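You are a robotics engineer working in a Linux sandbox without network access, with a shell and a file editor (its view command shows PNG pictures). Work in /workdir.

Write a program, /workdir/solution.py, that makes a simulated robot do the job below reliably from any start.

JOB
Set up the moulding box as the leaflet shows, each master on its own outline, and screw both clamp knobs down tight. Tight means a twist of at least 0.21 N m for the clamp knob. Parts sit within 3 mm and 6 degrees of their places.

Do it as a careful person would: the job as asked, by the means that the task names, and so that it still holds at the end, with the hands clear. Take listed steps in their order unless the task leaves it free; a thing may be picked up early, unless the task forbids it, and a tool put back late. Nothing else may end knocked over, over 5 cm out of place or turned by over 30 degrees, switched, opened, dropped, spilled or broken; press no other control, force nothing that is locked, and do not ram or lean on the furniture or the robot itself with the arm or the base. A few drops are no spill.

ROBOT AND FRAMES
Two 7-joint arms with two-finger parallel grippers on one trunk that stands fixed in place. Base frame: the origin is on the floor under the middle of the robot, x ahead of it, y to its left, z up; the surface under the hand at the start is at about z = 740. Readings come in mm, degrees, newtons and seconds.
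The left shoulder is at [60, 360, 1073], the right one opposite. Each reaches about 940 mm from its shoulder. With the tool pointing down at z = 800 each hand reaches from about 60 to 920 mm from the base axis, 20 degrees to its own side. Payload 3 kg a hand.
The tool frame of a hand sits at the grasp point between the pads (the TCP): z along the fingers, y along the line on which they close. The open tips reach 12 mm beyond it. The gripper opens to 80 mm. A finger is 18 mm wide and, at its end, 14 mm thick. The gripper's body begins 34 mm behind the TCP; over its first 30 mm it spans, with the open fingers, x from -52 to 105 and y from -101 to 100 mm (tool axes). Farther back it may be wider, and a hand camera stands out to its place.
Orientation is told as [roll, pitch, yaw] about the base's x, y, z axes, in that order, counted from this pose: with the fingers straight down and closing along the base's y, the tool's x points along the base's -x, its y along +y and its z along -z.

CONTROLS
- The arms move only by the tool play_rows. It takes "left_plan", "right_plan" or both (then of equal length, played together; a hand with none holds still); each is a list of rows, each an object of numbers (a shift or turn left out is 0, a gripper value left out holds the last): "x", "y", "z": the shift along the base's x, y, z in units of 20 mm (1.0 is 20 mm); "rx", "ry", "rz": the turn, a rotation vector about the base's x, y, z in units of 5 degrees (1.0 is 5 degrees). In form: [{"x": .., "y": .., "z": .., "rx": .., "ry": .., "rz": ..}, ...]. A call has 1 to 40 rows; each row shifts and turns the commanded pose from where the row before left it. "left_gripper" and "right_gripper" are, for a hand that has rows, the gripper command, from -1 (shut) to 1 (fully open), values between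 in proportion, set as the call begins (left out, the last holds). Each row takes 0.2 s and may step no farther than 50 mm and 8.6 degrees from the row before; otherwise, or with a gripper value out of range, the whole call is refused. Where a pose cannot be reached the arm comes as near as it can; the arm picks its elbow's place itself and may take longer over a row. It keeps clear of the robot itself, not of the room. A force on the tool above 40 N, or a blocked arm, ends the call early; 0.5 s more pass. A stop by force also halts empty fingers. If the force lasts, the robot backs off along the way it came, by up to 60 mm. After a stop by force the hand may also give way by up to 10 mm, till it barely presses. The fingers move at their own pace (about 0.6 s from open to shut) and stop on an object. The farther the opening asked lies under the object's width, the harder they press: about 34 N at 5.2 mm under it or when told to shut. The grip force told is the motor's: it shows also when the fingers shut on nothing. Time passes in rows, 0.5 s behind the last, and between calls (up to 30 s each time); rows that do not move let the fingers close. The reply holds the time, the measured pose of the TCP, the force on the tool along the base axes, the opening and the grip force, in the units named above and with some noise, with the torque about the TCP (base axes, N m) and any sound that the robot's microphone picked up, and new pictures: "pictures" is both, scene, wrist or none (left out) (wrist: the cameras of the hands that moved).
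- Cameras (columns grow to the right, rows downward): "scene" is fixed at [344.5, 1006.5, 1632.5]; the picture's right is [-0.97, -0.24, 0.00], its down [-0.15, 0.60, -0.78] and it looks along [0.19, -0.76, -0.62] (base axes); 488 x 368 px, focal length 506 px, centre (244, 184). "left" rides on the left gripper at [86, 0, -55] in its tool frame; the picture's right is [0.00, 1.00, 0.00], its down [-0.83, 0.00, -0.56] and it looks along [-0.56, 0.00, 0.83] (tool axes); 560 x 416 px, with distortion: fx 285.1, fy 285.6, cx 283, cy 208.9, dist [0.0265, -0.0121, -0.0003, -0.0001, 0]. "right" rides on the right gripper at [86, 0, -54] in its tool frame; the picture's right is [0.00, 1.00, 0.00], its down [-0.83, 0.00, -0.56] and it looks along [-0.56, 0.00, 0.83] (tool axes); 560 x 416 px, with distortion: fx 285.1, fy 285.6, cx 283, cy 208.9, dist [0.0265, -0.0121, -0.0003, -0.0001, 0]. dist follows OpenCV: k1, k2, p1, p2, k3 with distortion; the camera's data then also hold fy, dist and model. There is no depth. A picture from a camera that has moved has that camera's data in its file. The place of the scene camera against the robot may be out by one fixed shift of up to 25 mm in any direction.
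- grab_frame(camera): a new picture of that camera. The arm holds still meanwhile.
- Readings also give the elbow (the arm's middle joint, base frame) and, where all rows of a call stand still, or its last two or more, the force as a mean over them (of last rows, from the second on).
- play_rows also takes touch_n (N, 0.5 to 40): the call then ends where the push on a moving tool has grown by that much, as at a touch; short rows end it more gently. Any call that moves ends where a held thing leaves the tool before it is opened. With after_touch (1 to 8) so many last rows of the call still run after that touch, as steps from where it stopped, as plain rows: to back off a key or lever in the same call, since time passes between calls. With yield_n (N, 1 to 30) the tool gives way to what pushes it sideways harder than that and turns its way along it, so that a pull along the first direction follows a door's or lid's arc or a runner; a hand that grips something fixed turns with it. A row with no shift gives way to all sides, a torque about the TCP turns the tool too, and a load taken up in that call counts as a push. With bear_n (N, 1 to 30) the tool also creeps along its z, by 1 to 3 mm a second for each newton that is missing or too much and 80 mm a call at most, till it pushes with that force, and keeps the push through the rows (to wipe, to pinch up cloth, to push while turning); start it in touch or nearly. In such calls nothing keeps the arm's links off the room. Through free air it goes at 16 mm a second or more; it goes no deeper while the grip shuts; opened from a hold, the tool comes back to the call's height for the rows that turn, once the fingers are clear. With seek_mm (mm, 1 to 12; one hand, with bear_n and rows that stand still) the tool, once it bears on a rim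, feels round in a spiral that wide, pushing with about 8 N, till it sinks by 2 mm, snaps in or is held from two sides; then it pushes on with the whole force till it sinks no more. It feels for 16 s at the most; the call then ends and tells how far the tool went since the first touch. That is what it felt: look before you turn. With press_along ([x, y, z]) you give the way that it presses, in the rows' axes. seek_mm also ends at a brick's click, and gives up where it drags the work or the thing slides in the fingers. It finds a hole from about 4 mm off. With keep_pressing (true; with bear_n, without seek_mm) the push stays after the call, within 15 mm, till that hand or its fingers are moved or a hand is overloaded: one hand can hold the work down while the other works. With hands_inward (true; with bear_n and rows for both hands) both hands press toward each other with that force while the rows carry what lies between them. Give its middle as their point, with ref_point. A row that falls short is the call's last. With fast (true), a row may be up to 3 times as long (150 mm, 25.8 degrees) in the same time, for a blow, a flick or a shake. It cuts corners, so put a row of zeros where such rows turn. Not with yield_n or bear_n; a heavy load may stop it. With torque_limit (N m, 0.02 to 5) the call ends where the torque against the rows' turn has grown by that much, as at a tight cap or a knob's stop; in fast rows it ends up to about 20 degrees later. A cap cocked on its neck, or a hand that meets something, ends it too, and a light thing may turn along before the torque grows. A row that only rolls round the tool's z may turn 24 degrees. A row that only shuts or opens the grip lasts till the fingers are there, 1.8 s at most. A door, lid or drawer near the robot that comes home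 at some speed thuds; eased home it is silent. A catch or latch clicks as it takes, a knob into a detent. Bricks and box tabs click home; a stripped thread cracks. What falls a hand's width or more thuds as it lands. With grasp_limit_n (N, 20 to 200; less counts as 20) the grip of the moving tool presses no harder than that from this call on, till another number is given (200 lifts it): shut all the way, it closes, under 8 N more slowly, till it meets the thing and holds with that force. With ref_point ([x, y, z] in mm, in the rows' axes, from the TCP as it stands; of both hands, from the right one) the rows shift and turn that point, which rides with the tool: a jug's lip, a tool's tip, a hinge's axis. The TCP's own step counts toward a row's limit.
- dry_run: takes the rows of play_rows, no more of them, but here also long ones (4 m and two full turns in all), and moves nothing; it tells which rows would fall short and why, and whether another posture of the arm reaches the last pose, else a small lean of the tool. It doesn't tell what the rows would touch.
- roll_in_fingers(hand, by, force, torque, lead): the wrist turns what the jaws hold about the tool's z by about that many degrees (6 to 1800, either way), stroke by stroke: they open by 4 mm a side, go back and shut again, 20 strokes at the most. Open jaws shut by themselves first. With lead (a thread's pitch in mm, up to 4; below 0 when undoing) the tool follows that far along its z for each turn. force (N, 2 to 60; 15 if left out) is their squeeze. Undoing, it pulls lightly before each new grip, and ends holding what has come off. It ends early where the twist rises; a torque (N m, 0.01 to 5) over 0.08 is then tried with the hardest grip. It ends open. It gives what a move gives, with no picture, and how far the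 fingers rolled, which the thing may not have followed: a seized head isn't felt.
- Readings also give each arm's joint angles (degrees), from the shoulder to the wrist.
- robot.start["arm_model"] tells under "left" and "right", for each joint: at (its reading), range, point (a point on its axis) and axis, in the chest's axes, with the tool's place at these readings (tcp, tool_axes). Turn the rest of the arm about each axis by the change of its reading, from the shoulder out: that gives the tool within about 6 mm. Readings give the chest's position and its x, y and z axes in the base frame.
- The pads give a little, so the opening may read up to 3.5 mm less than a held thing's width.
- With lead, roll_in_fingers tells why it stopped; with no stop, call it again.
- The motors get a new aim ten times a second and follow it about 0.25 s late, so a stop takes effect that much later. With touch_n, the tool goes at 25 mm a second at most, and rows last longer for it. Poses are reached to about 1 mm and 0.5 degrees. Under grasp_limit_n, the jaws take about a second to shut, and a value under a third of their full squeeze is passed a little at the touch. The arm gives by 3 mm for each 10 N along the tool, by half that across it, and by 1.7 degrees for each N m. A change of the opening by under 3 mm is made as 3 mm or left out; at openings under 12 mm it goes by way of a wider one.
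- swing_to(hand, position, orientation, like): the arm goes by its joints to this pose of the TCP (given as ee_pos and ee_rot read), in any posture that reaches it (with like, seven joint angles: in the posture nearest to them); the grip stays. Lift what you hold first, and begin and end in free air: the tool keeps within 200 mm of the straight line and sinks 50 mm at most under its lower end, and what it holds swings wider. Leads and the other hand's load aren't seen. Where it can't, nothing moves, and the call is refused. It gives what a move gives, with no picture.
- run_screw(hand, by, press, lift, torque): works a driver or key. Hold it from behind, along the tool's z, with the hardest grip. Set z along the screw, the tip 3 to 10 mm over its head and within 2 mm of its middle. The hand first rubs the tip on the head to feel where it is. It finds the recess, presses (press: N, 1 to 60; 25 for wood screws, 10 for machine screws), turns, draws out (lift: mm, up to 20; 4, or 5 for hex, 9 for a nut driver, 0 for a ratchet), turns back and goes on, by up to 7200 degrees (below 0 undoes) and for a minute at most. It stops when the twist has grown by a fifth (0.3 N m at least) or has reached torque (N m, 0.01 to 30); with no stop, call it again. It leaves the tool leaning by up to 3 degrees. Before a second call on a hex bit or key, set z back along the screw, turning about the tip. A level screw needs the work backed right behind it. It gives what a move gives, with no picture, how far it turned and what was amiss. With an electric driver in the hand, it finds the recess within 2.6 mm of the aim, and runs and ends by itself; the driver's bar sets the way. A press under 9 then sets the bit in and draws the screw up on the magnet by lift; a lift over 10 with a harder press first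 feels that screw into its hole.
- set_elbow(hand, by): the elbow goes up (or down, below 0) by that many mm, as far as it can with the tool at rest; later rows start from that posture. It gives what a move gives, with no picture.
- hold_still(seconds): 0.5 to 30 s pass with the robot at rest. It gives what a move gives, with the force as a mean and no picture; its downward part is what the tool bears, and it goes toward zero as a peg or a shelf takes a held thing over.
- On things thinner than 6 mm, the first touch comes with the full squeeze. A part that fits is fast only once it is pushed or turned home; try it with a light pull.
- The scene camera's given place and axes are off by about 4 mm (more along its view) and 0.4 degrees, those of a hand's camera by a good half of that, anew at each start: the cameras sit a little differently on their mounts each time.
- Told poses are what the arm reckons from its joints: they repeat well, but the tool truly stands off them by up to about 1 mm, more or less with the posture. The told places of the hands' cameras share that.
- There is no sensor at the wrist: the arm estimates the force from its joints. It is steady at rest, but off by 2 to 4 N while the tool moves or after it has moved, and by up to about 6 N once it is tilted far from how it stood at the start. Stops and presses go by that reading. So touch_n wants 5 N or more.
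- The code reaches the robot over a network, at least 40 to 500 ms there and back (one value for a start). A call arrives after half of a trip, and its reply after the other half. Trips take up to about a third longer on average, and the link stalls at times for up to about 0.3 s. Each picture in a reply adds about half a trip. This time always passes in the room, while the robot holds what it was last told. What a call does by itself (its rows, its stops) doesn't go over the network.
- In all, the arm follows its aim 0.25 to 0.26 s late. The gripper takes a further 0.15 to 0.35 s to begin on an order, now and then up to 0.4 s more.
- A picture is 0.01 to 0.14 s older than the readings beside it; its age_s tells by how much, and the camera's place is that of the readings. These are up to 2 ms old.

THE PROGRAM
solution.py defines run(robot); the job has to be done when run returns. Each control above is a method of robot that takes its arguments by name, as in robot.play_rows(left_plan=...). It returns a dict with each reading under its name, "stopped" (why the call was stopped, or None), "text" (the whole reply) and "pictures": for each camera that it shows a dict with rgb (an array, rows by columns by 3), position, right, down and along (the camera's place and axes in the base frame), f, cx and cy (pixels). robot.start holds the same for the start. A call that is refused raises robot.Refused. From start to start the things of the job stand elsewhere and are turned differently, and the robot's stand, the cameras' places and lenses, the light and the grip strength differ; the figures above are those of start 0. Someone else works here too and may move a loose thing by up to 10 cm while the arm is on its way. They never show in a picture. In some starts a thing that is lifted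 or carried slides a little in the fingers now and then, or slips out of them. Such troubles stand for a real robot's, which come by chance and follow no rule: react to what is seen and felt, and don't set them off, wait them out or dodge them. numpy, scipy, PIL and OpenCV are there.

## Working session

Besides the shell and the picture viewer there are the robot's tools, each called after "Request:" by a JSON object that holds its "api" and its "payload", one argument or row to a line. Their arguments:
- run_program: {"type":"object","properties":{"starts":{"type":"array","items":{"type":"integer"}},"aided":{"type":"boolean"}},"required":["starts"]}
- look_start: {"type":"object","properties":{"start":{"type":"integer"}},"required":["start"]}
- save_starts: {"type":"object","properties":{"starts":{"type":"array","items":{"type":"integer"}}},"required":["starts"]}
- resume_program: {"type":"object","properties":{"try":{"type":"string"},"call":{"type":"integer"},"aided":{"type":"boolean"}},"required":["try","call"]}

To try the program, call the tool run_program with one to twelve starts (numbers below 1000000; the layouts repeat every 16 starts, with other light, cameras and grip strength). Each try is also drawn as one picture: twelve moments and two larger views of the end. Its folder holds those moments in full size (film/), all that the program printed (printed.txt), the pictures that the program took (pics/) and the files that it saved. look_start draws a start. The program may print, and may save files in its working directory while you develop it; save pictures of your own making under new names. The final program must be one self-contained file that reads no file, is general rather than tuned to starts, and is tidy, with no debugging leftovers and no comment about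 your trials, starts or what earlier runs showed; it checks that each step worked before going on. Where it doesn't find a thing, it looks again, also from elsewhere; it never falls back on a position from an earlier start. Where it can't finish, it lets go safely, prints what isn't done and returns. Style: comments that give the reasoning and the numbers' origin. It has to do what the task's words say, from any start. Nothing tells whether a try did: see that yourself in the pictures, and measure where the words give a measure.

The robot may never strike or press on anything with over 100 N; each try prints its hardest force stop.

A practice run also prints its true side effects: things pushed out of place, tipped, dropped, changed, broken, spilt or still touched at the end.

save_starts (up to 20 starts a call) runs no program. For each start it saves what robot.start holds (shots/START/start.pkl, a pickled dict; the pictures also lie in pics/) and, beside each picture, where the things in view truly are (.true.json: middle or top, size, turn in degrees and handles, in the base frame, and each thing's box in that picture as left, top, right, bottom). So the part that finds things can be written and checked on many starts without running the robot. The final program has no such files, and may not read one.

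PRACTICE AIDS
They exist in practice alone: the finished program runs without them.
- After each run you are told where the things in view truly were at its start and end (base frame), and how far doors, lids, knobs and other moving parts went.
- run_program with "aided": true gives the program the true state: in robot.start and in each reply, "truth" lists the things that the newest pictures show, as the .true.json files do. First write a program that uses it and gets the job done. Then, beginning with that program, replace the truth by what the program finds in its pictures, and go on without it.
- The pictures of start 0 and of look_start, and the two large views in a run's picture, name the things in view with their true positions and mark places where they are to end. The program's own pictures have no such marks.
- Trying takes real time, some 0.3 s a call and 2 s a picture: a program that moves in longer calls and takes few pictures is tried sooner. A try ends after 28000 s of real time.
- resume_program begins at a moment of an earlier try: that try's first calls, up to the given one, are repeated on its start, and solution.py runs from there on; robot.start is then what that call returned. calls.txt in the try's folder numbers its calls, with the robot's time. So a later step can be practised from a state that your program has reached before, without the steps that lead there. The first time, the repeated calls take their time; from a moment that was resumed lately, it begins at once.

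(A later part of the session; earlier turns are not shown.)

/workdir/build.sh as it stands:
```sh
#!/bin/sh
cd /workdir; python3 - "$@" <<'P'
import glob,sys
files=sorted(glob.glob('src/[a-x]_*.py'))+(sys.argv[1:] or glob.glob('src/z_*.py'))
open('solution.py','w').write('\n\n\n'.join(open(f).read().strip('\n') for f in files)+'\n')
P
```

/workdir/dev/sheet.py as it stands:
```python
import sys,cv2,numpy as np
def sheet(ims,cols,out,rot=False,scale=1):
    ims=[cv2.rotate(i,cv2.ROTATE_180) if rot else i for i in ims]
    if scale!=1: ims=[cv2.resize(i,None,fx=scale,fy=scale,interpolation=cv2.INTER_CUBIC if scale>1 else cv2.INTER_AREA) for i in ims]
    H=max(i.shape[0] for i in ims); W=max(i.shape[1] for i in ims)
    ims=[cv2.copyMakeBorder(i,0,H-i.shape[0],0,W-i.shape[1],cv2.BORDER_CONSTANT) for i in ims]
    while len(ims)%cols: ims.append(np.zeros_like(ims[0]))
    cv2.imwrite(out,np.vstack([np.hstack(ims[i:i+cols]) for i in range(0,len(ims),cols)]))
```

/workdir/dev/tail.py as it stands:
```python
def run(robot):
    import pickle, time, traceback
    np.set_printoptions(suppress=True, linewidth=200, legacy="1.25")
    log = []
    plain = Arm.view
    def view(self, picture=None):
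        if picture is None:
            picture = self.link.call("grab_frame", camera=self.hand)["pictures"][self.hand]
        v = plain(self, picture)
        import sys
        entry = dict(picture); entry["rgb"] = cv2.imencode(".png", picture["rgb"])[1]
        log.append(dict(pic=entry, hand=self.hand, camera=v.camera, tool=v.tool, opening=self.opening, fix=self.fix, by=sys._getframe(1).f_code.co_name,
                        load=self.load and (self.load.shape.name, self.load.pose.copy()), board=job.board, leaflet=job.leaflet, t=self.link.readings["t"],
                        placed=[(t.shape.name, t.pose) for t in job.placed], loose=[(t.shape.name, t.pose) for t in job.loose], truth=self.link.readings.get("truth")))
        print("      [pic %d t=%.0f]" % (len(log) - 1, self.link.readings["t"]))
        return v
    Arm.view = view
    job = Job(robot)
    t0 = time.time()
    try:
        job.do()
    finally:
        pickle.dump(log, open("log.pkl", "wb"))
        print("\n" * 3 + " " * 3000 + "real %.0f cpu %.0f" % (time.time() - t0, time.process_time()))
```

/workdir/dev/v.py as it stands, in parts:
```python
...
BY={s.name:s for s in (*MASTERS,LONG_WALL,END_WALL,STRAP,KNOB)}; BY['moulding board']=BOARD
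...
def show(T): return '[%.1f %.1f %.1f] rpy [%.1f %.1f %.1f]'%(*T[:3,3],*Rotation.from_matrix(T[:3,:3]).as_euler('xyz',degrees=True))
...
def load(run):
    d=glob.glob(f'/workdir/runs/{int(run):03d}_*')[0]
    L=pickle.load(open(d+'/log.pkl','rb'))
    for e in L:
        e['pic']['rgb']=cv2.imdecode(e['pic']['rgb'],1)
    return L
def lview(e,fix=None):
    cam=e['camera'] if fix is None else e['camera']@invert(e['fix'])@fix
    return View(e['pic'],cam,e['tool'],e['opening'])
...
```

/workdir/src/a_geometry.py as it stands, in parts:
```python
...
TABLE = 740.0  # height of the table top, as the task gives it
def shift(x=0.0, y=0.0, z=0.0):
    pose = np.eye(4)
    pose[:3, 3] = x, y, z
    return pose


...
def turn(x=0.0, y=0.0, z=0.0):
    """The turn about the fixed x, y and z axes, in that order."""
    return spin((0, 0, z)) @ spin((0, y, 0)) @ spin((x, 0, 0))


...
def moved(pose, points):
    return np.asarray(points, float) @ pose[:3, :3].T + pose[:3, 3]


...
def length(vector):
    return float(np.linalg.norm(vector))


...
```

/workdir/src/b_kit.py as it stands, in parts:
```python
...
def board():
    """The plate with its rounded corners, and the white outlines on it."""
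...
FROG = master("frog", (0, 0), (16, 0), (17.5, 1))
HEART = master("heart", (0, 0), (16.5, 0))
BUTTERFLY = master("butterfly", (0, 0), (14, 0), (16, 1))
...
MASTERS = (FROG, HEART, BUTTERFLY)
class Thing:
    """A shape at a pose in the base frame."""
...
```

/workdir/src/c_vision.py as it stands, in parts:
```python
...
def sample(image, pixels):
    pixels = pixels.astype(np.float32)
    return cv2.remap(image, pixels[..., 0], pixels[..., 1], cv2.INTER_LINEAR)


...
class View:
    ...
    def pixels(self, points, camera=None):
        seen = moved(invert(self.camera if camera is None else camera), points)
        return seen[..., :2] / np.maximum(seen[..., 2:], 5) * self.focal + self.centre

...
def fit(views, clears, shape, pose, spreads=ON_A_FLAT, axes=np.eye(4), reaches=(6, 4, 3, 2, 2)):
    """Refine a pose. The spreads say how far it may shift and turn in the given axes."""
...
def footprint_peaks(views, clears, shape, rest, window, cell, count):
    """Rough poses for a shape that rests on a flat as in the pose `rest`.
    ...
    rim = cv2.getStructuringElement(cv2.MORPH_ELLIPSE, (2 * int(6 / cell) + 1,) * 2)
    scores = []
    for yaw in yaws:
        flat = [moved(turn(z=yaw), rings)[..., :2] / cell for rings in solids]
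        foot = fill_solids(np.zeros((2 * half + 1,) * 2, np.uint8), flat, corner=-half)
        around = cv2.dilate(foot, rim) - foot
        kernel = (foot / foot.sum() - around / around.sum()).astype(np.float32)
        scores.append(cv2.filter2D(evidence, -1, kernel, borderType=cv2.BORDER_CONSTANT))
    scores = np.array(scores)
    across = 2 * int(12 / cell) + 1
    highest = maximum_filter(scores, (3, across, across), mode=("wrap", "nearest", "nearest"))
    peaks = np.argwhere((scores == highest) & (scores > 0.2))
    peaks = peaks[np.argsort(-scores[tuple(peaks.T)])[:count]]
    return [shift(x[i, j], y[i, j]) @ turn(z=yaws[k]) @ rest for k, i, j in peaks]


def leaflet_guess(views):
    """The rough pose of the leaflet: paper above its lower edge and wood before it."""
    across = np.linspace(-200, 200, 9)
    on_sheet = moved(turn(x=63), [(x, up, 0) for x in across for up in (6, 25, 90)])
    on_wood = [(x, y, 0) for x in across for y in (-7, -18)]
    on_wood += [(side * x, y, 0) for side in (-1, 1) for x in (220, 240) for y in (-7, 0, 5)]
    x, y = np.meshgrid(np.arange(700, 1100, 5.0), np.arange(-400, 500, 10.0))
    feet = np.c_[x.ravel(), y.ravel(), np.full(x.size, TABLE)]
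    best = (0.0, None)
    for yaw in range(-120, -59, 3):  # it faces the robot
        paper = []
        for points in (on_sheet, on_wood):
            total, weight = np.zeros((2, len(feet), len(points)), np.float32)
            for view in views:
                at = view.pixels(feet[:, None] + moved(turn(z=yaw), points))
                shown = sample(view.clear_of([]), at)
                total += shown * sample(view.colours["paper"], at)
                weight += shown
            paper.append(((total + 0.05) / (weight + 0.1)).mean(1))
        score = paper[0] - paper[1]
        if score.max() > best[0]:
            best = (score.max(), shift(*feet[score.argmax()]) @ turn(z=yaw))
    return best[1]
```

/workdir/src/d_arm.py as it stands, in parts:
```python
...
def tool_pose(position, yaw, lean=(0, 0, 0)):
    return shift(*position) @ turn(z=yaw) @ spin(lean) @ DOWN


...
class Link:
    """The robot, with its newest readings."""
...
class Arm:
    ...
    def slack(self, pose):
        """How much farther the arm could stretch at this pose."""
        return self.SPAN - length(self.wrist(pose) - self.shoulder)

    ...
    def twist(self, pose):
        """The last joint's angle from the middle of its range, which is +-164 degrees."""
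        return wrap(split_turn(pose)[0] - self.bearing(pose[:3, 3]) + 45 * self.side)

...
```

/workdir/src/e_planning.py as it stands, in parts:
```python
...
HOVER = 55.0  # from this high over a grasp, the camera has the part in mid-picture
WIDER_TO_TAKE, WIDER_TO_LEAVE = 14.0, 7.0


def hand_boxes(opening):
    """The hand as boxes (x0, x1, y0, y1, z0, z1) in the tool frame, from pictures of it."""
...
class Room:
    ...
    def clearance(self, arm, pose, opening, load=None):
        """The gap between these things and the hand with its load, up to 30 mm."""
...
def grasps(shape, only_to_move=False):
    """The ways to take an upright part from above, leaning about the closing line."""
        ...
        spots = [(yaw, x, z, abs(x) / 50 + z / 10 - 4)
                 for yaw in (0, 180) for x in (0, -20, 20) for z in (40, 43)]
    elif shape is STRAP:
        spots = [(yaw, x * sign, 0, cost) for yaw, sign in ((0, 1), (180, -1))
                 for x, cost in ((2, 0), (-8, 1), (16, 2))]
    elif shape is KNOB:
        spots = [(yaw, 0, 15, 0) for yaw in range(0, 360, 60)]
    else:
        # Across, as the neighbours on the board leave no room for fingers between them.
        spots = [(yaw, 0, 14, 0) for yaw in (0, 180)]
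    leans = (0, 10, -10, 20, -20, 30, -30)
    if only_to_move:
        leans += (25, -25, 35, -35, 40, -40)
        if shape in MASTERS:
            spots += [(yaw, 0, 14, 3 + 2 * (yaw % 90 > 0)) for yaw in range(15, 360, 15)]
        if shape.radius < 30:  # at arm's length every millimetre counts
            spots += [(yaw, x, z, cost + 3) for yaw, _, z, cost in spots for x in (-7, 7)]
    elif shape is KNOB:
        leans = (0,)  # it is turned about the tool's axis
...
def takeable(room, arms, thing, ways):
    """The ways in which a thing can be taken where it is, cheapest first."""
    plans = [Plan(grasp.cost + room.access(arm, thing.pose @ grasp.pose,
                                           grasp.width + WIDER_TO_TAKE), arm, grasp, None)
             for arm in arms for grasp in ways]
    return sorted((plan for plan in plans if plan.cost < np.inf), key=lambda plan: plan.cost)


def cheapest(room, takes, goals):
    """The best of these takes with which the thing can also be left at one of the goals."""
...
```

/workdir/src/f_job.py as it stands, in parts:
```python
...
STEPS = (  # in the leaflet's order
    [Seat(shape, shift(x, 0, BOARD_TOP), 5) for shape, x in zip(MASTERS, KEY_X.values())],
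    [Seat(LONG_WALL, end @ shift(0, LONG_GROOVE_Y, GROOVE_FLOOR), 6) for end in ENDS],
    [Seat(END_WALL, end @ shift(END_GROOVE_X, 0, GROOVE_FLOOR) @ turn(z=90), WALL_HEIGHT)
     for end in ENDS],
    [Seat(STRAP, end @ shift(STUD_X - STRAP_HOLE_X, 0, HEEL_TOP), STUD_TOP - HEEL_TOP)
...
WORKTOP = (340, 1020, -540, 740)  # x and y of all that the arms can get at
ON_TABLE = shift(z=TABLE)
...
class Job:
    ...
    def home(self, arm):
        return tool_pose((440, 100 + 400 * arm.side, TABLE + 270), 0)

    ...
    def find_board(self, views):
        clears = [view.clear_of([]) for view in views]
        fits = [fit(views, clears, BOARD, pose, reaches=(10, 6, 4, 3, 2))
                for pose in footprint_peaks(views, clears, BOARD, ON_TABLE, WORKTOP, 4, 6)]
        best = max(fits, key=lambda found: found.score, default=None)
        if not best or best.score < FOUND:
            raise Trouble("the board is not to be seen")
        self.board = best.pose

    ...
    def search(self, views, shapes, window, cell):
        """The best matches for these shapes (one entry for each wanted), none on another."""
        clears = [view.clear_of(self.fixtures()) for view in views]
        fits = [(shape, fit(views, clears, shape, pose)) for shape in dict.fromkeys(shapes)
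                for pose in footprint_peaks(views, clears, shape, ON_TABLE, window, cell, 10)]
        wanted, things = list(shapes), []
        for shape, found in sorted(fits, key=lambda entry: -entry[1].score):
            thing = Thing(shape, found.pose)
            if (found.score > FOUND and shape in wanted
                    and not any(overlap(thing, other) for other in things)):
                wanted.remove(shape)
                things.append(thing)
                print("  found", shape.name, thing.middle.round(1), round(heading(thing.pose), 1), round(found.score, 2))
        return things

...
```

View /tmp/a.png

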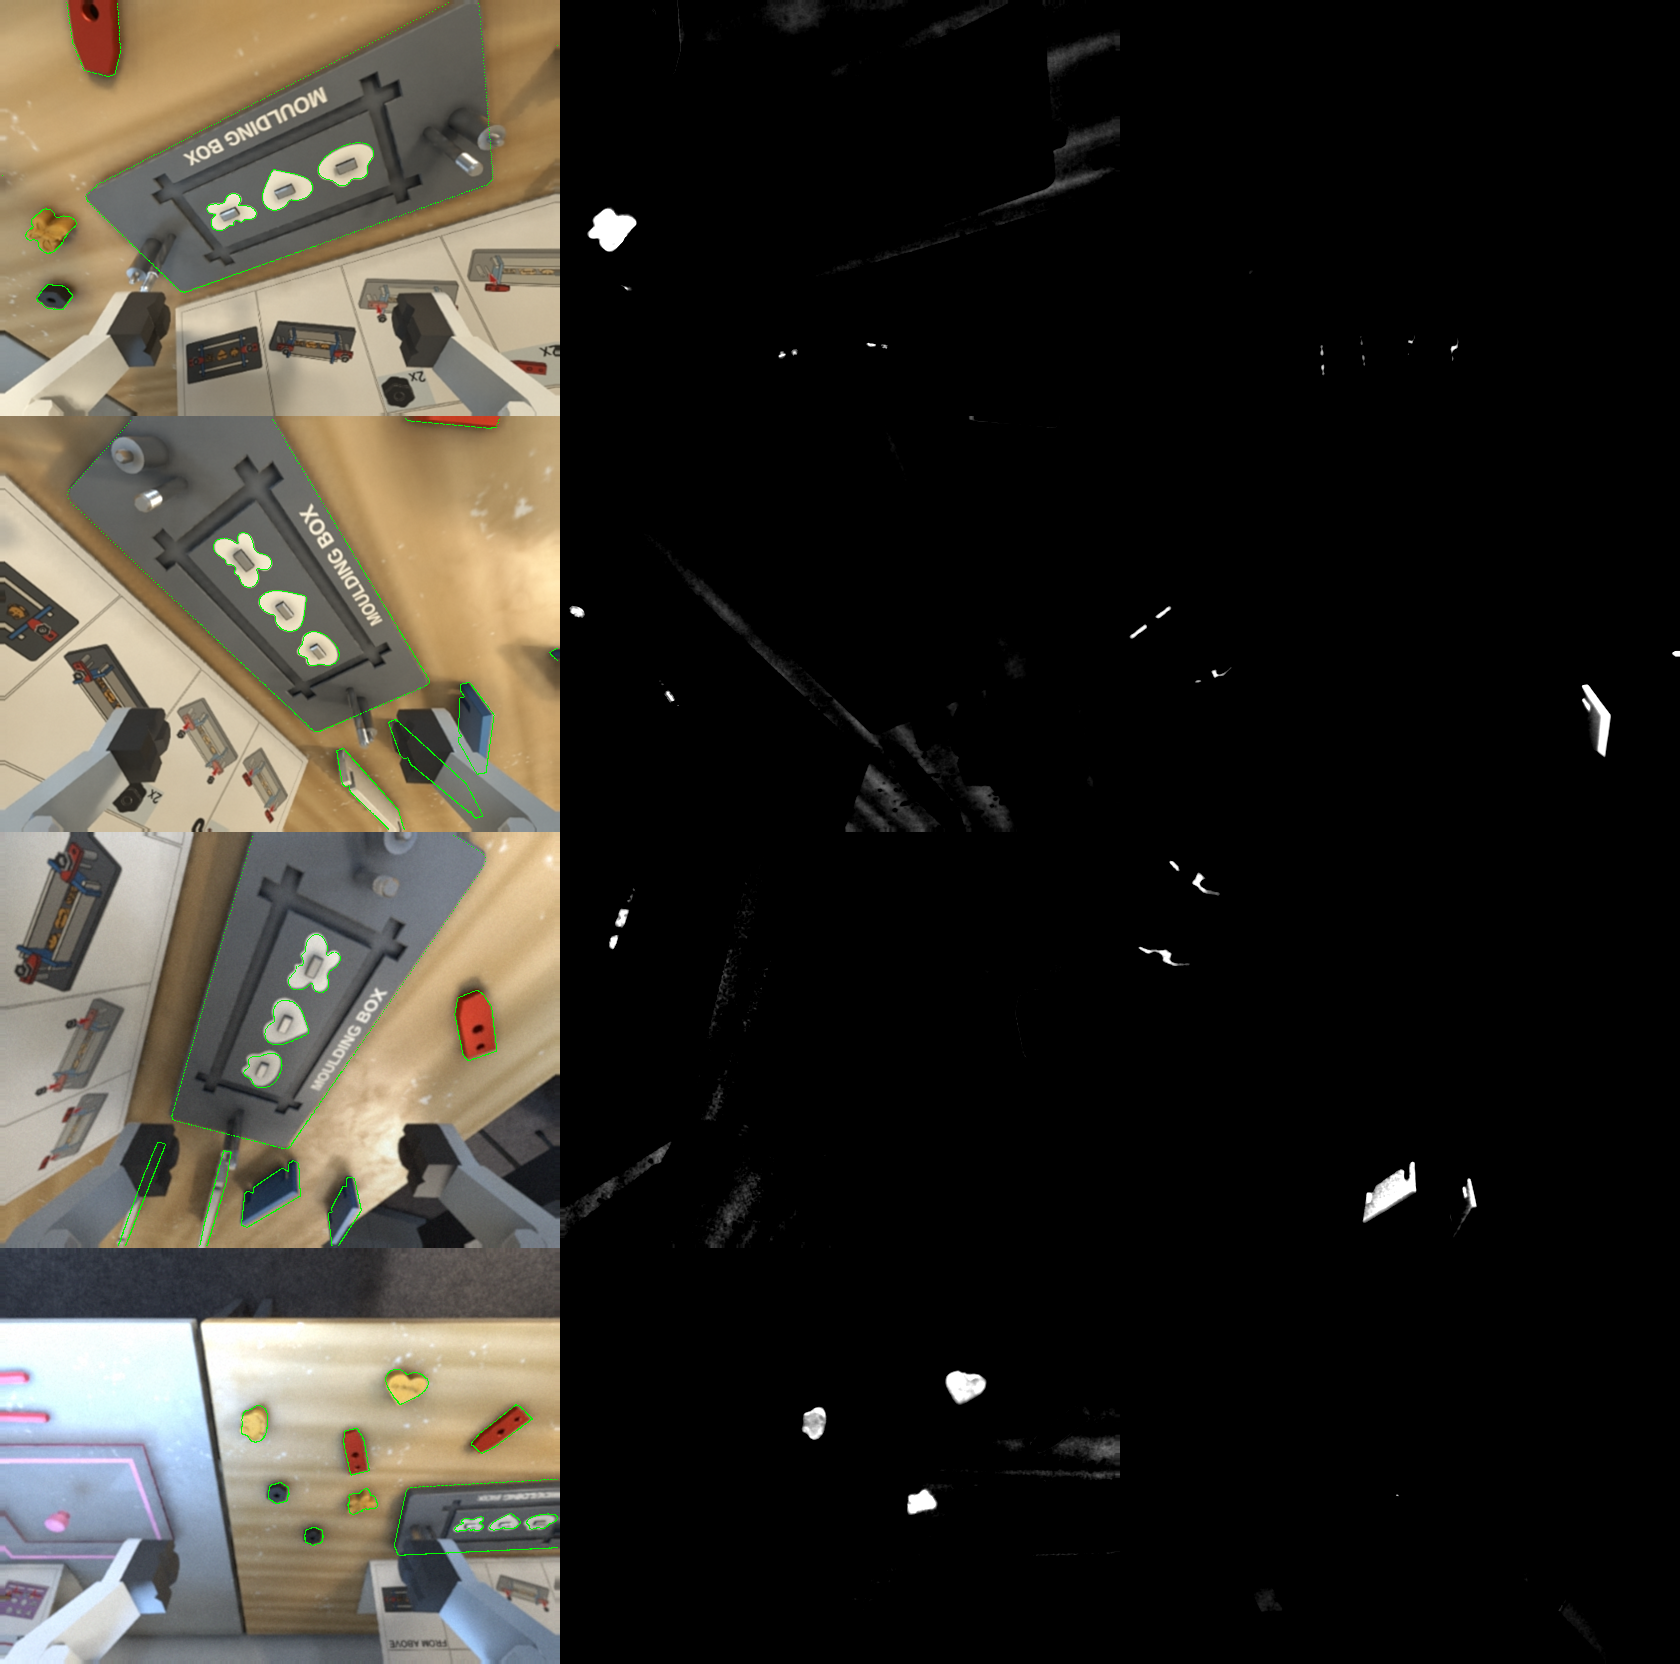

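```bash
cd /workdir; python3 - <<'E'
import re
p='src/c_vision.py'; s=open(p).read()
old=s[s.index("    scores = np.array(scores)\n"):s.index("def leaflet_guess")]
new='''    scores = np.array(scores)
    best = scores.max(0)
    places = np.argwhere((best == maximum_filter(best, 2 * int(12 / cell) + 1)) & (best > 0.15))
    poses, near = [], int(4 / cell) + 1
    for i, j in places[np.argsort(-best[tuple(places.T)])[:count]]:
        i, j = max(i - near, 0), max(j - near, 0)
        patch = scores[:, i:i + 2 * near + 1, j:j + 2 * near + 1]
        by_yaw = patch.max((1, 2))
        peaks = np.flatnonzero((by_yaw == maximum_filter(by_yaw, 3, mode="wrap"))
                               & (by_yaw > 0.7 * by_yaw.max()))
        for k in peaks[np.argsort(-by_yaw[peaks])[:4]]:
            at = tuple(np.add((i, j), np.unravel_index(patch[k].argmax(), patch[k].shape)))
            poses.append(shift(x[at], y[at]) @ turn(z=yaws[k]) @ rest)
    return poses


def best_views(views, clears, thing, count=3):
    """The few views, with their masks, that show a thing largest and most from above."""
    def worth(view, clear):
        ray = view.camera[:3, 3] - thing.middle
        shown = sample(clear, view.pixels(moved(thing.pose, thing.shape.corners))[None]).mean()
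        return shown ** 2 * ray[2] ** 2 / length(ray) ** 3

    worths = np.array(list(map(worth, views, clears)))
    order = [i for i in np.argsort(-worths)[:count] if worths[i] >= 0.4 * worths.max()]
    return [views[i] for i in order], [clears[i] for i in order]


'''
s=s.replace(old,new); open(p,'w').write(s)
p='src/f_job.py'; s=open(p).read()
s=s.replace('''        fits = [(shape, fit(views, clears, shape, pose)) for shape in dict.fromkeys(shapes)
                for pose in footprint_peaks(views, clears, shape, ON_TABLE, window, cell, 10)]''','''        fits = [(shape, fit(*best_views(views, clears, Thing(shape, pose)), shape, pose))
                for shape in dict.fromkeys(shapes)
                for pose in footprint_peaks(views, clears, shape, ON_TABLE, window, cell, 6)]''')
s=s.replace("BOARD, ON_TABLE, WORKTOP, 4, 6)]","BOARD, ON_TABLE, WORKTOP, 4, 3)]")
open(p,'w').write(s)
E
./build.sh dev/tail.py; cd dev; cat > t9.py <<'E'
from v import *
L=load(8); V=[lview(e, L[-1]['fix'] if e['hand']=='right' else L[12]['fix']) for e in L]
j=Job.__new__(Job); j.board=L[-1]['board']; j.leaflet=L[-1]['leaflet']; j.placed=[]
t=time.time()
j.search(V[6:],[s.shape for st in STEPS for s in st],WORKTOP,2); print(time.time()-t)
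E
python3 t9.py
```

```text
  found long wall [644.5 427.8 762. ] 100.7 0.95
  found end wall [586.1 358.5 762. ] 75.8 0.94
  found long wall [743.6 450.1 762. ] 90.8 0.94
  found end wall [468.  356.9 762. ] 107.0 0.9
  found clamp strap [ 560.9 -145.2  745. ] 16.6 0.88
  found clamp knob [ 726.2 -194.1  748.5] -4.4 0.85
  found clamp strap [529.7  41.  745. ] 143.5 0.83
  found heart master [ 468.8 -101.6  748.2] 78.1 0.81
  found clamp knob [ 630.4 -252.2  748.5] 47.1 0.72
  found butterfly master [ 650.9 -124.9  748. ] -65.7 0.71
  found frog master [ 513.4 -280.5  748.7] 168.7 0.56
5.668556451797485
```

Request:
{"api": "run_program", "payload": {
  "starts": [6],
  "aided": true
}}

```text
start 6: the program crashed; ended at 132 s after 70 calls; force stops 0; side effects: none; picture: runs/009_start6/film.png
truly, at the start (base frame, mm): moulding board middle [688.0, 110.0, 782.0], turned -86.0 degrees; frog master middle [515.0, -279.0, 749.0], turned 169.0 degrees; heart master middle [468.0, -100.0, 749.0], turned 78.0 degrees; butterfly master middle [650.0, -123.0, 749.0], turned -66.0 degrees; long wall middle [645.0, 428.0, 762.0], turned -79.0 degrees; end wall middle [469.0, 357.0, 762.0], turned -73.0 degrees; clamp strap middle [561.0, -143.0, 745.0], turned 17.0 degrees; long wall middle [744.0, 451.0, 762.0], turned -89.0 degrees; end wall middle [587.0, 359.0, 762.0], turned -104.0 degrees; clamp strap middle [529.0, 41.0, 745.0], turned 144.0 degrees; clamp knob middle [726.0, -192.0, 748.0], turned 56.0 degrees; clamp knob middle [630.0, -250.0, 748.0], turned 168.0 degrees; case lid middle [648.0, -560.0, 770.0], turned -90.0 degrees; leaflet middle [893.0, 132.0, 873.0], turned -88.0 degrees; chubby brush middle [506.0, -590.0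, 746.0], turned -92.0 degrees; chubby brush middle [458.0, -590.0, 746.0], turned -87.0 degrees
truly, at the end (base frame, mm): moulding board middle [688.0, 110.0, 782.0], turned -86.0 degrees; frog master middle [515.0, -279.0, 749.0], turned 169.0 degrees; heart master middle [468.0, -100.0, 749.0], turned 78.0 degrees; butterfly master middle [650.0, -123.0, 749.0], turned -66.0 degrees; long wall middle [645.0, 428.0, 762.0], turned -79.0 degrees; end wall middle [469.0, 357.0, 762.0], turned -73.0 degrees; clamp strap middle [561.0, -143.0, 745.0], turned 17.0 degrees; long wall middle [744.0, 451.0, 762.0], turned -89.0 degrees; end wall middle [587.0, 359.0, 762.0], turned -104.0 degrees; clamp strap middle [529.0, 41.0, 745.0], turned 144.0 degrees; clamp knob middle [726.0, -192.0, 748.0], turned 56.0 degrees; clamp knob middle [630.0, -250.0, 748.0], turned 168.0 degrees; chubby brush middle [458.0, -590.0, 746.0], turned -87.0 degrees; chubby brush middle [506.0, -590.0, 746.0], turned -92.0 degrees
                                                                                                                                                                                                                                                                                                                                                                                                                                                                                                                                                                                                                                                                                                                                                                                                                                                                                                                                                                                                                                                                                                                                                                                                                                                                                                                                                                                                                        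                                                                                                                                                                                                                                                                                                                                                                                                                                                                                                                             real 121 cpu 27
Traceback (most recent call last):
  File "solution.py", line 1142, in run
    job.do()
    ~~~~~~^^
  File "solution.py", line 1113, in do
    self.fill(seat)
    ~~~~~~~~~^^^^^^
  File "solution.py", line 1103, in fill
    plan, thing = min(plans, key=lambda entry: entry[0].cost)
                  ~~~^^^^^^^^^^^^^^^^^^^^^^^^^^^^^^^^^^^^^^^^
ValueError: min() iterable argument is empty
```

```bash
cd /workdir; grep -v '^\s*$' runs/009_start6/printed.txt | grep -v '\[pic' | cut -c1-160 | sed -n 1,70p; grep -c pic runs/009_start6/printed.txt
```

```text
calibrated left [-0.22  2.46 -0.77  0.87 -0.12  3.01  0.04 -0.01 -0.06] (0.9657614404687068, 1.0)
calibrated right [ 1.5  -1.42 -0.11 -2.02 -1.    2.8   0.09  0.03  0.16] (0.8773535875901269, 1.0)
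  found long wall [645. 428. 762.] 100.7 0.95
  found long wall [744.1 450.5 762. ] 90.8 0.95
  found end wall [586.5 358.6 762. ] 75.8 0.93
  found end wall [468.3 357.  762. ] 107.1 0.9
  found clamp strap [ 561.4 -145.2  745. ] 16.9 0.88
  found clamp strap [529.6  41.2 745. ] 143.4 0.83
  found clamp knob [ 726.1 -193.9  748.5] -4.9 0.83
  found heart master [ 469.3 -101.6  748.2] 78.4 0.79
  found clamp knob [ 630.3 -252.2  748.5] -11.2 0.72
  found butterfly master [ 650.7 -124.8  748. ] -65.5 0.69
  found frog master [ 513.7 -280.8  748.7] 168.8 0.58
trouble: the arm did not get where it was sent
  found long wall [645.1 428.1 762. ] 100.7 0.95
  found end wall [586.6 358.7 762. ] 75.8 0.94
  found long wall [744.3 450.4 762. ] 90.8 0.94
  found end wall [468.5 356.9 762. ] 107.1 0.9
  found clamp strap [ 561.2 -144.9  745. ] 16.9 0.88
  found clamp knob [ 726.  -193.9  748.5] -4.4 0.84
  found butterfly master [ 651.2 -124.7  748. ] -66.2 0.84
  found clamp strap [527.6  41.3 745. ] 144.0 0.82
  found heart master [ 468.8 -101.4  748.3] 78.7 0.8
  found clamp knob [ 630.2 -252.2  748.5] 48.5 0.63
  found frog master [ 513.4 -280.7  748.7] 171.2 0.62
trouble: the arm did not get where it was sent
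  found long wall [744.  450.3 762. ] 90.9 0.95
  found end wall [586.4 358.6 762. ] 75.8 0.92
  found long wall [644.9 428.  762. ] 100.7 0.91
  found end wall [468.  356.8 762. ] 107.1 0.9
  found clamp strap [ 561. -145.  745.] 16.7 0.87
  found clamp knob [ 726.2 -193.9  748.5] -4.7 0.84
  found butterfly master [ 651.6 -124.8  748. ] -66.3 0.82
  found heart master [ 468.9 -101.4  748.3] 79.1 0.79
  found clamp strap [529.8  38.9 745. ] 142.6 0.77
  found frog master [ 513.7 -280.6  748.7] 169.5 0.74
  found clamp knob [ 630.4 -252.2  748.5] 47.9 0.56
trouble: the arm did not get where it was sent
  found long wall [645.2 428.2 762. ] 100.7 0.95
  found long wall [744.4 450.4 762. ] 90.9 0.94
  found end wall [586.7 358.8 762. ] 75.8 0.94
  found end wall [469.1 357.1 762. ] 107.2 0.9
  found clamp strap [ 560.9 -145.   745. ] 16.9 0.88
  found butterfly master [ 651.3 -124.5  748. ] -66.5 0.86
  found clamp knob [ 726.1 -193.9  748.5] 52.1 0.84
  found clamp strap [528.2  40.9 745. ] 143.7 0.83
  found heart master [ 468.9 -101.3  748.2] 78.9 0.8
  found clamp knob [ 630.4 -252.1  748.5] -11.5 0.72
  found frog master [ 513.4 -280.3  748.7] 167.9 0.61
                                                                                                                                                                
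Traceback (most recent call last):
  File "solution.py", line 1142, in run
    job.do()
    ~~~~~~^^
  File "solution.py", line 1113, in do
    self.fill(seat)
    ~~~~~~~~~^^^^^^
  File "solution.py", line 1103, in fill
    plan, thing = min(plans, key=lambda entry: entry[0].cost)
                  ~~~^^^^^^^^^^^^^^^^^^^^^^^^^^^^^^^^^^^^^^^^
ValueError: min() iterable argument is empty
28
```

```bash
cd /workdir; python3 - <<'E'
p='dev/tail.py'; s=open(p).read()
s=s.replace('''    job = Job(robot)
''','''    calls = open("replies.txt", "w")
    plain_call = Link.call
    count = [0]
    def call(self, control, **arguments):
        count[0] += 1
        brief = {k: (len(v) if k.endswith("_plan") else v) for k, v in arguments.items()}
        calls.write(f"#{count[0]} {control} {brief}\\n"); calls.flush()
        reply = plain_call(self, control, **arguments)
        if control != "grab_frame":
            h = arguments.get("hand") or ("left" if "left_plan" in arguments else "right")
            o = "right" if h == "left" else "left"
            calls.write("    " + " | ".join(l for l in reply["text"].splitlines() if not l.startswith((o + "_", "chest", "truth")) and "elbow" not in l)[:900] + "\\n"); calls.flush()
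        return reply
    Link.call = call
    job = Job(robot)
''').replace("[pic %d t=%.0f]\" % (len(log) - 1, ","[pic %d #%d t=%.0f]\" % (len(log) - 1, count[0], ").replace('" " * 3000','" " * 1500')
open(p,'w').write(s)
E
cat >> dev/v.py <<'E'
class FakeRobot:
    def __init__(s,n): s.start=pickle.load(open(f'/workdir/shots/{n}/start.pkl','rb'))
    class Refused(Exception): pass
def ljob(e,n):
    j=Job(FakeRobot(n)); j.board=e['board']; j.leaflet=e['leaflet']
    j.placed=[Thing(BY[a],p) for a,p in e['placed']]; j.loose=[Thing(BY[a],p) for a,p in e['loose']]; return j
E
cd dev; cat > t10.py <<'E'
from v import *
L=load(9); j=ljob(L[-1],6)
for seat in STEPS[0]:
  for thing in j.loose:
    if thing.shape is seat.shape:
        room=j.room(but=thing); t=time.time()
        tk=takeable(room,j.arms,thing,grasps(thing.shape))
        print(thing.shape.name,[(p.arm.hand,round(p.cost,1),round(p.arm.twist(thing.pose@p.grasp.pose))) for p in tk])
        for p in tk[:6]:
            g=j.board@seat.pose@p.grasp.pose
            print('  ',p.arm.hand,round(p.arm.twist(g)),round(p.arm.slack(g)),room.clearance(p.arm,g,p.grasp.width+7), show(thing.pose@p.grasp.pose))
        print(cheapest(room,tk,[j.board@seat.pose]),time.time()-t)
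E
python3 t10.py | cut -c1-400
```

```text
frog master [('right', np.float64(0.5), -65), ('right', np.float64(1.1), 115), ('right', np.float64(2.5), -65), ('right', np.float64(2.5), -65), ('right', np.float64(3.0), 115), ('right', np.float64(3.1), 115), ('left', np.float64(3.7), 89), ('left', np.float64(3.7), -91), ('left', np.float64(3.7), 89), ('left', np.float64(3.7), -91), ('right', np.float64(4.5), -65), ('right', np.float64(4.5), -65
   right 8 -16 2.0 [513.8 -280.6 754.0] rpy [-180.0 -0.0 169.5]
   right -172 -16 2.0 [513.8 -280.6 754.0] rpy [180.0 0.0 -10.5]
   right 8 2 2.2814505887955647 [513.8 -280.6 755.2] rpy [-180.0 10.0 169.5]
   right 8 -38 0.0 [513.8 -280.6 755.2] rpy [-180.0 -10.0 169.5]
   right -172 2 2.2814505887955647 [513.8 -280.6 755.2] rpy [180.0 -10.0 -10.5]
   right -172 -38 0.2552183662265861 [513.8 -280.6 755.2] rpy [180.0 10.0 -10.5]
Plan(cost=np.float64(8.406450771867432), arm=<solution.Arm object at 0x7fdf44d18440>, grasp=Grasp(pose=array([[-0.98480775,  0.        , -0.17364818,  0.        ],
       [ 0.        ,  1.        ,  0.        ,  1.09197442],
       [ 0.17364818,  0.        , -0.98480775, 15.15417481],
       [ 0.        ,  0.        ,  0.        ,  1.        ]]), width=np.float64(32.583948831442385), cost=2.0), goal=array([[ 5.68285998e-02,  9.98383949e-01, -6.78013058e-06,
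         6.86722104e+02],
       [-9.98383949e-01,  5.68285999e-02,  1.04133623e-05,
         1.63428294e+02],
       [ 1.07818391e-05,  6.17739674e-06,  1.00000000e+00,
         7.58000383e+02],
       [ 0.00000000e+00,  0.00000000e+00,  0.00000000e+00,
         1.00000000e+00]])) 0.5365431308746338
heart master [('right', np.float64(0.5), 2), ('left', np.float64(0.6), -8), ('right', np.float64(2.5), 2), ('right', np.float64(2.5), 2), ('left', np.float64(2.5), -8), ('left', np.float64(2.6), -8), ('right', np.float64(4.5), 2), ('right', np.float64(4.5), 2), ('left', np.float64(4.6), -8), ('left', np.float64(4.6), -8), ('right', np.float64(6.5), 2), ('right', np.float64(6.5), 2), ('left', np.fl
   right -169 18 1.9999999999998863 [469.1 -101.1 754.0] rpy [180.0 0.0 -100.9]
   left 160 124 1.9999999999998863 [469.1 -101.1 754.0] rpy [-180.0 -0.0 79.1]
   right -169 -2 0.0 [469.1 -101.1 755.2] rpy [180.0 10.0 -100.9]
   right -169 35 2.0216221154035887 [469.1 -101.1 755.2] rpy [180.0 -10.0 -100.9]
   left 160 109 0.0 [469.1 -101.1 755.2] rpy [-180.0 10.0 79.1]
   left 160 137 2.021622115403655 [469.1 -101.1 755.2] rpy [-180.0 -10.0 79.1]
None 0.2174062728881836
butterfly master [('right', np.float64(0.8), 47), ('left', np.float64(1.7), 18), ('right', np.float64(1.9), -133), ('right', np.float64(2.8), 47), ('right', np.float64(2.8), 47), ('left', np.float64(3.2), 18), ('right', np.float64(3.8), -133), ('right', np.float64(3.9), -133), ('right', np.float64(5.0), 47), ('right', np.float64(5.1), 47), ('left', np.float64(5.8), 18), ('right', np.float64(5.8), 
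   right 15 45 2.0 [651.1 -124.5 754.0] rpy [180.0 -0.0 -66.3]
   left -16 98 2.0 [651.1 -124.5 754.0] rpy [-180.0 0.0 113.7]
   right -165 45 2.0 [651.1 -124.5 754.0] rpy [-180.0 0.0 113.7]
   right 15 61 0.2552183662266998 [651.1 -124.5 755.2] rpy [180.0 10.0 -66.3]
   right 15 28 2.2814505887956784 [651.1 -124.5 755.2] rpy [180.0 -10.0 -66.3]
   left -16 113 2.2814505887956784 [651.1 -124.5 755.2] rpy [-180.0 10.0 113.7]
Plan(cost=np.float64(6.673842174359993), arm=<solution.Arm object at 0x7fdf472eb4d0>, grasp=Grasp(pose=array([[ 1.00000000e+00, -1.22464680e-16,  0.00000000e+00,
        -2.15682672e-16],
       [-1.22464680e-16, -1.00000000e+00,  0.00000000e+00,
        -1.76118267e+00],
       [ 0.00000000e+00,  0.00000000e+00, -1.00000000e+00,
         1.40000000e+01],
       [ 0.00000000e+00,  0.00000000e+00,  0.00000000e+00,
         1.00000000e+00]]), width=np.float64(28.56108932387042), cost=0.0), goal=array([[ 5.68285998e-02,  9.98383949e-01, -6.78013058e-06,
         6.92939152e+02],
       [-9.98383949e-01,  5.68285999e-02,  1.04133623e-05,
         5.42050898e+01],
       [ 1.07818391e-05,  6.17739674e-06,  1.00000000e+00,
         7.58001563e+02],
       [ 0.00000000e+00,  0.00000000e+00,  0.00000000e+00,
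         1.00000000e+00]])) 0.7588217258453369
```

```bash
cd /workdir/dev; cat > t11.py <<'E'
from v import *
# stability of flat-pad grasps on the masters
for s in MASTERS:
    print(s.name)
    for yaw in range(0,180,10):
        P=moved(turn(z=-yaw),s.edges[0]); P=P[P[:,2]<1]
        row=[]
        for x in (-6,-3,0,3,6):
            m=np.abs(P[:,0]-x)<9; Q=P[m]
            hi=Q[Q[:,1]>Q[:,1].max()-0.4,0]; lo=Q[Q[:,1]<Q[:,1].min()+0.4,0]
            w=np.ptp(Q[:,1])
            off=max(0,hi.min()-lo.max(),lo.min()-hi.max())
            # slope at the contact if it is at the pad's edge
            def slope(sg):
                m2=np.abs(P[:,0]-x)<11; return (sg*P[m2,1]).max()-(sg*Q[:,1]).max()
            row.append('w%.0f a%2.0f s%.1f/%.1f'%(w,np.degrees(off/w),slope(1)/2,slope(-1)/2))
        print(yaw,' | '.join(row))
E
python3 t11.py
```

```text
frog master
0 w32 a 0 s0.0/0.0 | w32 a 3 s0.1/0.0 | w33 a 4 s0.0/0.0 | w33 a 4 s0.0/0.0 | w33 a 4 s0.0/0.0
10 w33 a 4 s0.0/0.0 | w34 a 6 s0.0/0.0 | w34 a 6 s0.0/0.0 | w33 a 6 s0.1/0.0 | w32 a 3 s0.5/0.0
20 w35 a 5 s0.0/0.1 | w35 a 6 s0.0/0.1 | w35 a 9 s0.0/0.0 | w35 a 9 s0.0/0.0 | w35 a 9 s0.0/0.0
30 w36 a 4 s0.0/0.3 | w37 a 6 s0.0/0.1 | w37 a 7 s0.0/0.0 | w37 a 7 s0.0/0.0 | w37 a 7 s0.0/0.0
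40 w38 a 0 s0.0/0.3 | w38 a 3 s0.0/0.1 | w39 a 5 s0.0/0.0 | w39 a 5 s0.0/0.0 | w39 a 5 s0.0/0.0
50 w39 a 0 s0.0/0.3 | w39 a 0 s0.0/0.1 | w40 a 0 s0.0/0.0 | w40 a 0 s0.0/0.0 | w40 a 0 s0.0/0.0
60 w40 a12 s0.0/0.0 | w41 a13 s0.0/0.0 | w41 a13 s0.0/0.0 | w40 a 0 s0.3/0.0 | w40 a 0 s0.0/0.0
70 w43 a 7 s0.0/0.0 | w43 a 7 s0.0/0.0 | w43 a 7 s0.0/0.0 | w43 a 8 s0.1/0.0 | w41 a 5 s0.5/0.0
80 w44 a 1 s0.0/0.0 | w44 a 1 s0.0/0.0 | w44 a 1 s0.0/0.0 | w44 a 1 s0.0/0.0 | w44 a 0 s0.2/0.0
90 w44 a 0 s0.0/0.0 | w44 a 0 s0.0/0.0 | w44 a 0 s0.0/0.0 | w44 a 0 s0.0/0.0 | w44 a 0 s0.0/0.0
100 w44 a 0 s0.0/0.0 | w44 a 0 s0.0/0.0 | w44 a 0 s0.0/0.0 | w44 a 0 s0.0/0.0 | w44 a 0 s0.0/0.1
110 w43 a 5 s0.0/0.0 | w43 a 5 s0.0/0.0 | w43 a 5 s0.0/0.0 | w43 a 5 s0.0/0.0 | w42 a 2 s0.0/0.5
120 w41 a11 s0.1/0.0 | w41 a12 s0.0/0.0 | w41 a12 s0.0/0.0 | w40 a 9 s0.0/0.4 | w39 a 0 s0.0/0.4
130 w38 a 0 s0.2/0.1 | w39 a 0 s0.0/0.0 | w39 a 0 s0.0/0.0 | w39 a 0 s0.0/0.0 | w39 a 0 s0.0/0.0
140 w38 a 0 s0.3/0.0 | w38 a 1 s0.0/0.0 | w38 a 1 s0.0/0.0 | w38 a 1 s0.0/0.0 | w38 a 1 s0.0/0.0
150 w37 a 0 s0.2/0.0 | w37 a 3 s0.1/0.0 | w37 a 4 s0.0/0.0 | w37 a 4 s0.0/0.0 | w37 a 4 s0.0/0.0
160 w35 a 3 s0.1/0.0 | w36 a 4 s0.1/0.0 | w36 a 5 s0.0/0.0 | w36 a 5 s0.0/0.0 | w36 a 5 s0.0/0.0
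170 w34 a 3 s0.0/0.0 | w34 a 5 s0.0/0.0 | w34 a 5 s0.0/0.0 | w34 a 5 s0.0/0.0 | w34 a 4 s0.0/0.1
heart master
0 w35 a11 s0.0/0.0 | w35 a11 s0.0/0.0 | w35 a11 s0.1/0.0 | w35 a11 s0.0/0.0 | w36 a12 s0.0/0.0
10 w36 a 6 s0.0/0.0 | w36 a 6 s0.0/0.0 | w36 a 6 s0.0/0.0 | w35 a 2 s0.2/0.0 | w34 a 1 s0.4/0.1
20 w37 a 0 s0.0/0.0 | w37 a 0 s0.0/0.0 | w37 a 0 s0.0/0.0 | w37 a 0 s0.1/0.0 | w34 a 0 s0.4/0.4
30 w38 a 0 s0.0/0.0 | w38 a 0 s0.0/0.0 | w38 a 0 s0.0/0.0 | w37 a 0 s0.2/0.2 | w35 a 0 s0.4/0.2
40 w37 a 0 s0.0/0.0 | w37 a 0 s0.0/0.0 | w37 a 0 s0.0/0.0 | w37 a 0 s0.1/0.0 | w36 a 0 s0.3/0.0
50 w39 a 5 s0.0/0.0 | w39 a 6 s0.0/0.0 | w39 a 7 s0.0/0.0 | w39 a 7 s0.0/0.0 | w39 a 4 s0.2/0.0
60 w40 a 2 s0.0/0.2 | w41 a 5 s0.0/0.1 | w41 a 6 s0.0/0.0 | w41 a 6 s0.0/0.0 | w41 a 6 s0.0/0.0
70 w42 a 0 s0.0/0.3 | w42 a 2 s0.0/0.0 | w42 a 2 s0.0/0.0 | w42 a 2 s0.0/0.0 | w42 a 2 s0.0/0.0
80 w43 a 0 s0.0/0.1 | w44 a 0 s0.0/0.2 | w44 a 2 s0.0/0.0 | w44 a 2 s0.0/0.0 | w44 a 2 s0.0/0.0
90 w44 a 0 s0.1/0.2 | w44 a 0 s0.0/0.0 | w44 a 0 s0.0/0.0 | w44 a 0 s0.0/0.0 | w44 a 0 s0.0/0.0
100 w44 a 0 s0.1/0.2 | w44 a 0 s0.1/0.0 | w44 a 0 s0.0/0.0 | w44 a 0 s0.0/0.0 | w44 a 0 s0.0/0.0
110 w43 a 0 s0.3/0.0 | w43 a 1 s0.1/0.0 | w44 a 4 s0.0/0.0 | w44 a 4 s0.0/0.0 | w44 a 4 s0.0/0.0
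120 w41 a 2 s0.2/0.0 | w42 a 5 s0.0/0.0 | w42 a 6 s0.1/0.0 | w42 a 6 s0.0/0.0 | w42 a 6 s0.0/0.0
130 w40 a 2 s0.1/0.0 | w40 a 5 s0.1/0.0 | w40 a 9 s0.0/0.0 | w40 a 9 s0.0/0.0 | w40 a 7 s0.0/0.1
140 w38 a 0 s0.0/0.0 | w38 a 0 s0.0/0.0 | w38 a 0 s0.0/0.0 | w38 a 0 s0.0/0.0 | w37 a 0 s0.0/0.5
150 w39 a 0 s0.0/0.0 | w39 a 0 s0.0/0.0 | w39 a 0 s0.0/0.0 | w37 a 0 s0.2/0.4 | w36 a 1 s0.2/0.5
160 w38 a 3 s0.0/0.0 | w38 a 3 s0.0/0.0 | w38 a 0 s0.0/0.1 | w37 a 0 s0.0/0.3 | w35 a 1 s0.4/0.4
170 w37 a 7 s0.0/0.0 | w37 a 7 s0.0/0.0 | w37 a 6 s0.0/0.2 | w36 a 3 s0.0/0.3 | w34 a 0 s0.1/0.6
butterfly master
0 w30 a 1 s0.0/0.0 | w29 a 0 s0.4/0.0 | w29 a 5 s0.0/0.3 | w28 a 0 s0.1/0.4 | w28 a 1 s0.0/0.0
10 w31 a 0 s0.0/0.4 | w32 a29 s0.1/0.4 | w31 a29 s0.6/0.0 | w30 a18 s0.3/0.0 | w30 a18 s0.0/0.0
20 w35 a22 s0.0/0.6 | w36 a22 s0.0/0.1 | w35 a21 s0.4/0.0 | w33 a18 s0.8/0.0 | w32 a 9 s0.4/0.0
30 w39 a14 s0.0/0.2 | w39 a16 s0.0/0.0 | w39 a16 s0.0/0.0 | w38 a14 s0.4/0.0 | w35 a10 s1.2/0.0
40 w41 a 7 s0.0/0.0 | w41 a 7 s0.0/0.0 | w41 a 7 s0.0/0.0 | w41 a 7 s0.0/0.0 | w40 a 4 s0.5/0.0
50 w43 a 1 s0.0/0.0 | w43 a 1 s0.0/0.0 | w43 a 1 s0.0/0.0 | w43 a 1 s0.0/0.0 | w42 a 0 s0.2/0.0
60 w43 a 0 s0.0/0.0 | w43 a 0 s0.0/0.0 | w43 a 0 s0.0/0.0 | w43 a 0 s0.0/0.0 | w43 a 0 s0.0/0.0
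70 w42 a 5 s0.0/0.0 | w42 a 5 s0.0/0.0 | w42 a 5 s0.0/0.1 | w42 a 0 s0.0/0.0 | w42 a 7 s0.0/0.0
80 w41 a 0 s0.2/0.4 | w43 a 0 s0.0/0.3 | w43 a 0 s0.0/0.1 | w44 a 1 s0.0/0.0 | w44 a 1 s0.0/0.0
90 w41 a 0 s0.3/0.3 | w43 a 0 s0.2/0.2 | w44 a 0 s0.0/0.0 | w44 a 0 s0.0/0.0 | w44 a 0 s0.0/0.0
100 w42 a14 s0.0/0.0 | w42 a 0 s0.4/0.0 | w43 a 2 s0.2/0.0 | w43 a 4 s0.0/0.0 | w43 a 4 s0.0/0.0
110 w44 a 5 s0.0/0.0 | w44 a 5 s0.0/0.0 | w44 a 5 s0.0/0.0 | w43 a 5 s0.1/0.0 | w42 a 0 s0.6/0.0
120 w44 a 0 s0.0/0.0 | w44 a 0 s0.0/0.0 | w44 a 0 s0.0/0.0 | w44 a 0 s0.0/0.0 | w44 a 0 s0.0/0.0
130 w44 a 1 s0.0/0.0 | w44 a 1 s0.0/0.0 | w44 a 1 s0.0/0.0 | w44 a 1 s0.0/0.0 | w44 a 1 s0.0/0.3
140 w43 a 8 s0.0/0.0 | w43 a 8 s0.0/0.0 | w43 a 8 s0.0/0.0 | w42 a 6 s0.0/0.2 | w40 a 3 s0.0/0.8
150 w41 a16 s0.1/0.0 | w41 a16 s0.0/0.0 | w40 a14 s0.0/0.2 | w39 a11 s0.0/0.7 | w36 a 8 s0.0/1.1
160 w36 a21 s0.6/0.0 | w37 a24 s0.1/0.0 | w37 a20 s0.0/0.3 | w34 a16 s0.0/0.9 | w33 a 7 s0.0/0.3
170 w31 a29 s1.0/0.0 | w33 a29 s0.4/0.1 | w32 a27 s0.0/0.5 | w31 a17 s0.0/0.1 | w31 a17 s0.0/0.0
```

```bash
cd /workdir; python3 - <<'E'
p='src/e_planning.py'; s=open(p).read()
s=s.replace('''        # Across, as the neighbours on the board leave no room for fingers between them.
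        spots = [(yaw, 0, 14, 0) for yaw in (0, 180)]
''','''        spots = [(yaw + half, 0, 14, rank / 2) for half in (0, 180)
                 for rank, yaw in enumerate(FIRM_TURNS[shape])]
''')
s=s.replace('''WIDER_TO_TAKE, WIDER_TO_LEAVE = 14.0, 7.0
''','''WIDER_TO_TAKE, WIDER_TO_LEAVE = 14.0, 7.0
# Turns at which flat pads meet a master's outline squarely from both sides, best first.
FIRM_TURNS = {FROG: (0, 140, 45, 90, 20, 160), HEART: (30, 145, 90, 10), BUTTERFLY: (0, 55, 125, 85)}
''')
open(p,'w').write(s)
p='src/f_job.py'; s=open(p).read()
s=s.replace("tool_pose((440, 100 + 400 * arm.side, TABLE + 270), 0)","tool_pose((380, 600 * arm.side, TABLE + 290), 0)")
open(p,'w').write(s)
E
./build.sh dev/tail.py
```

```text
(no output)
```

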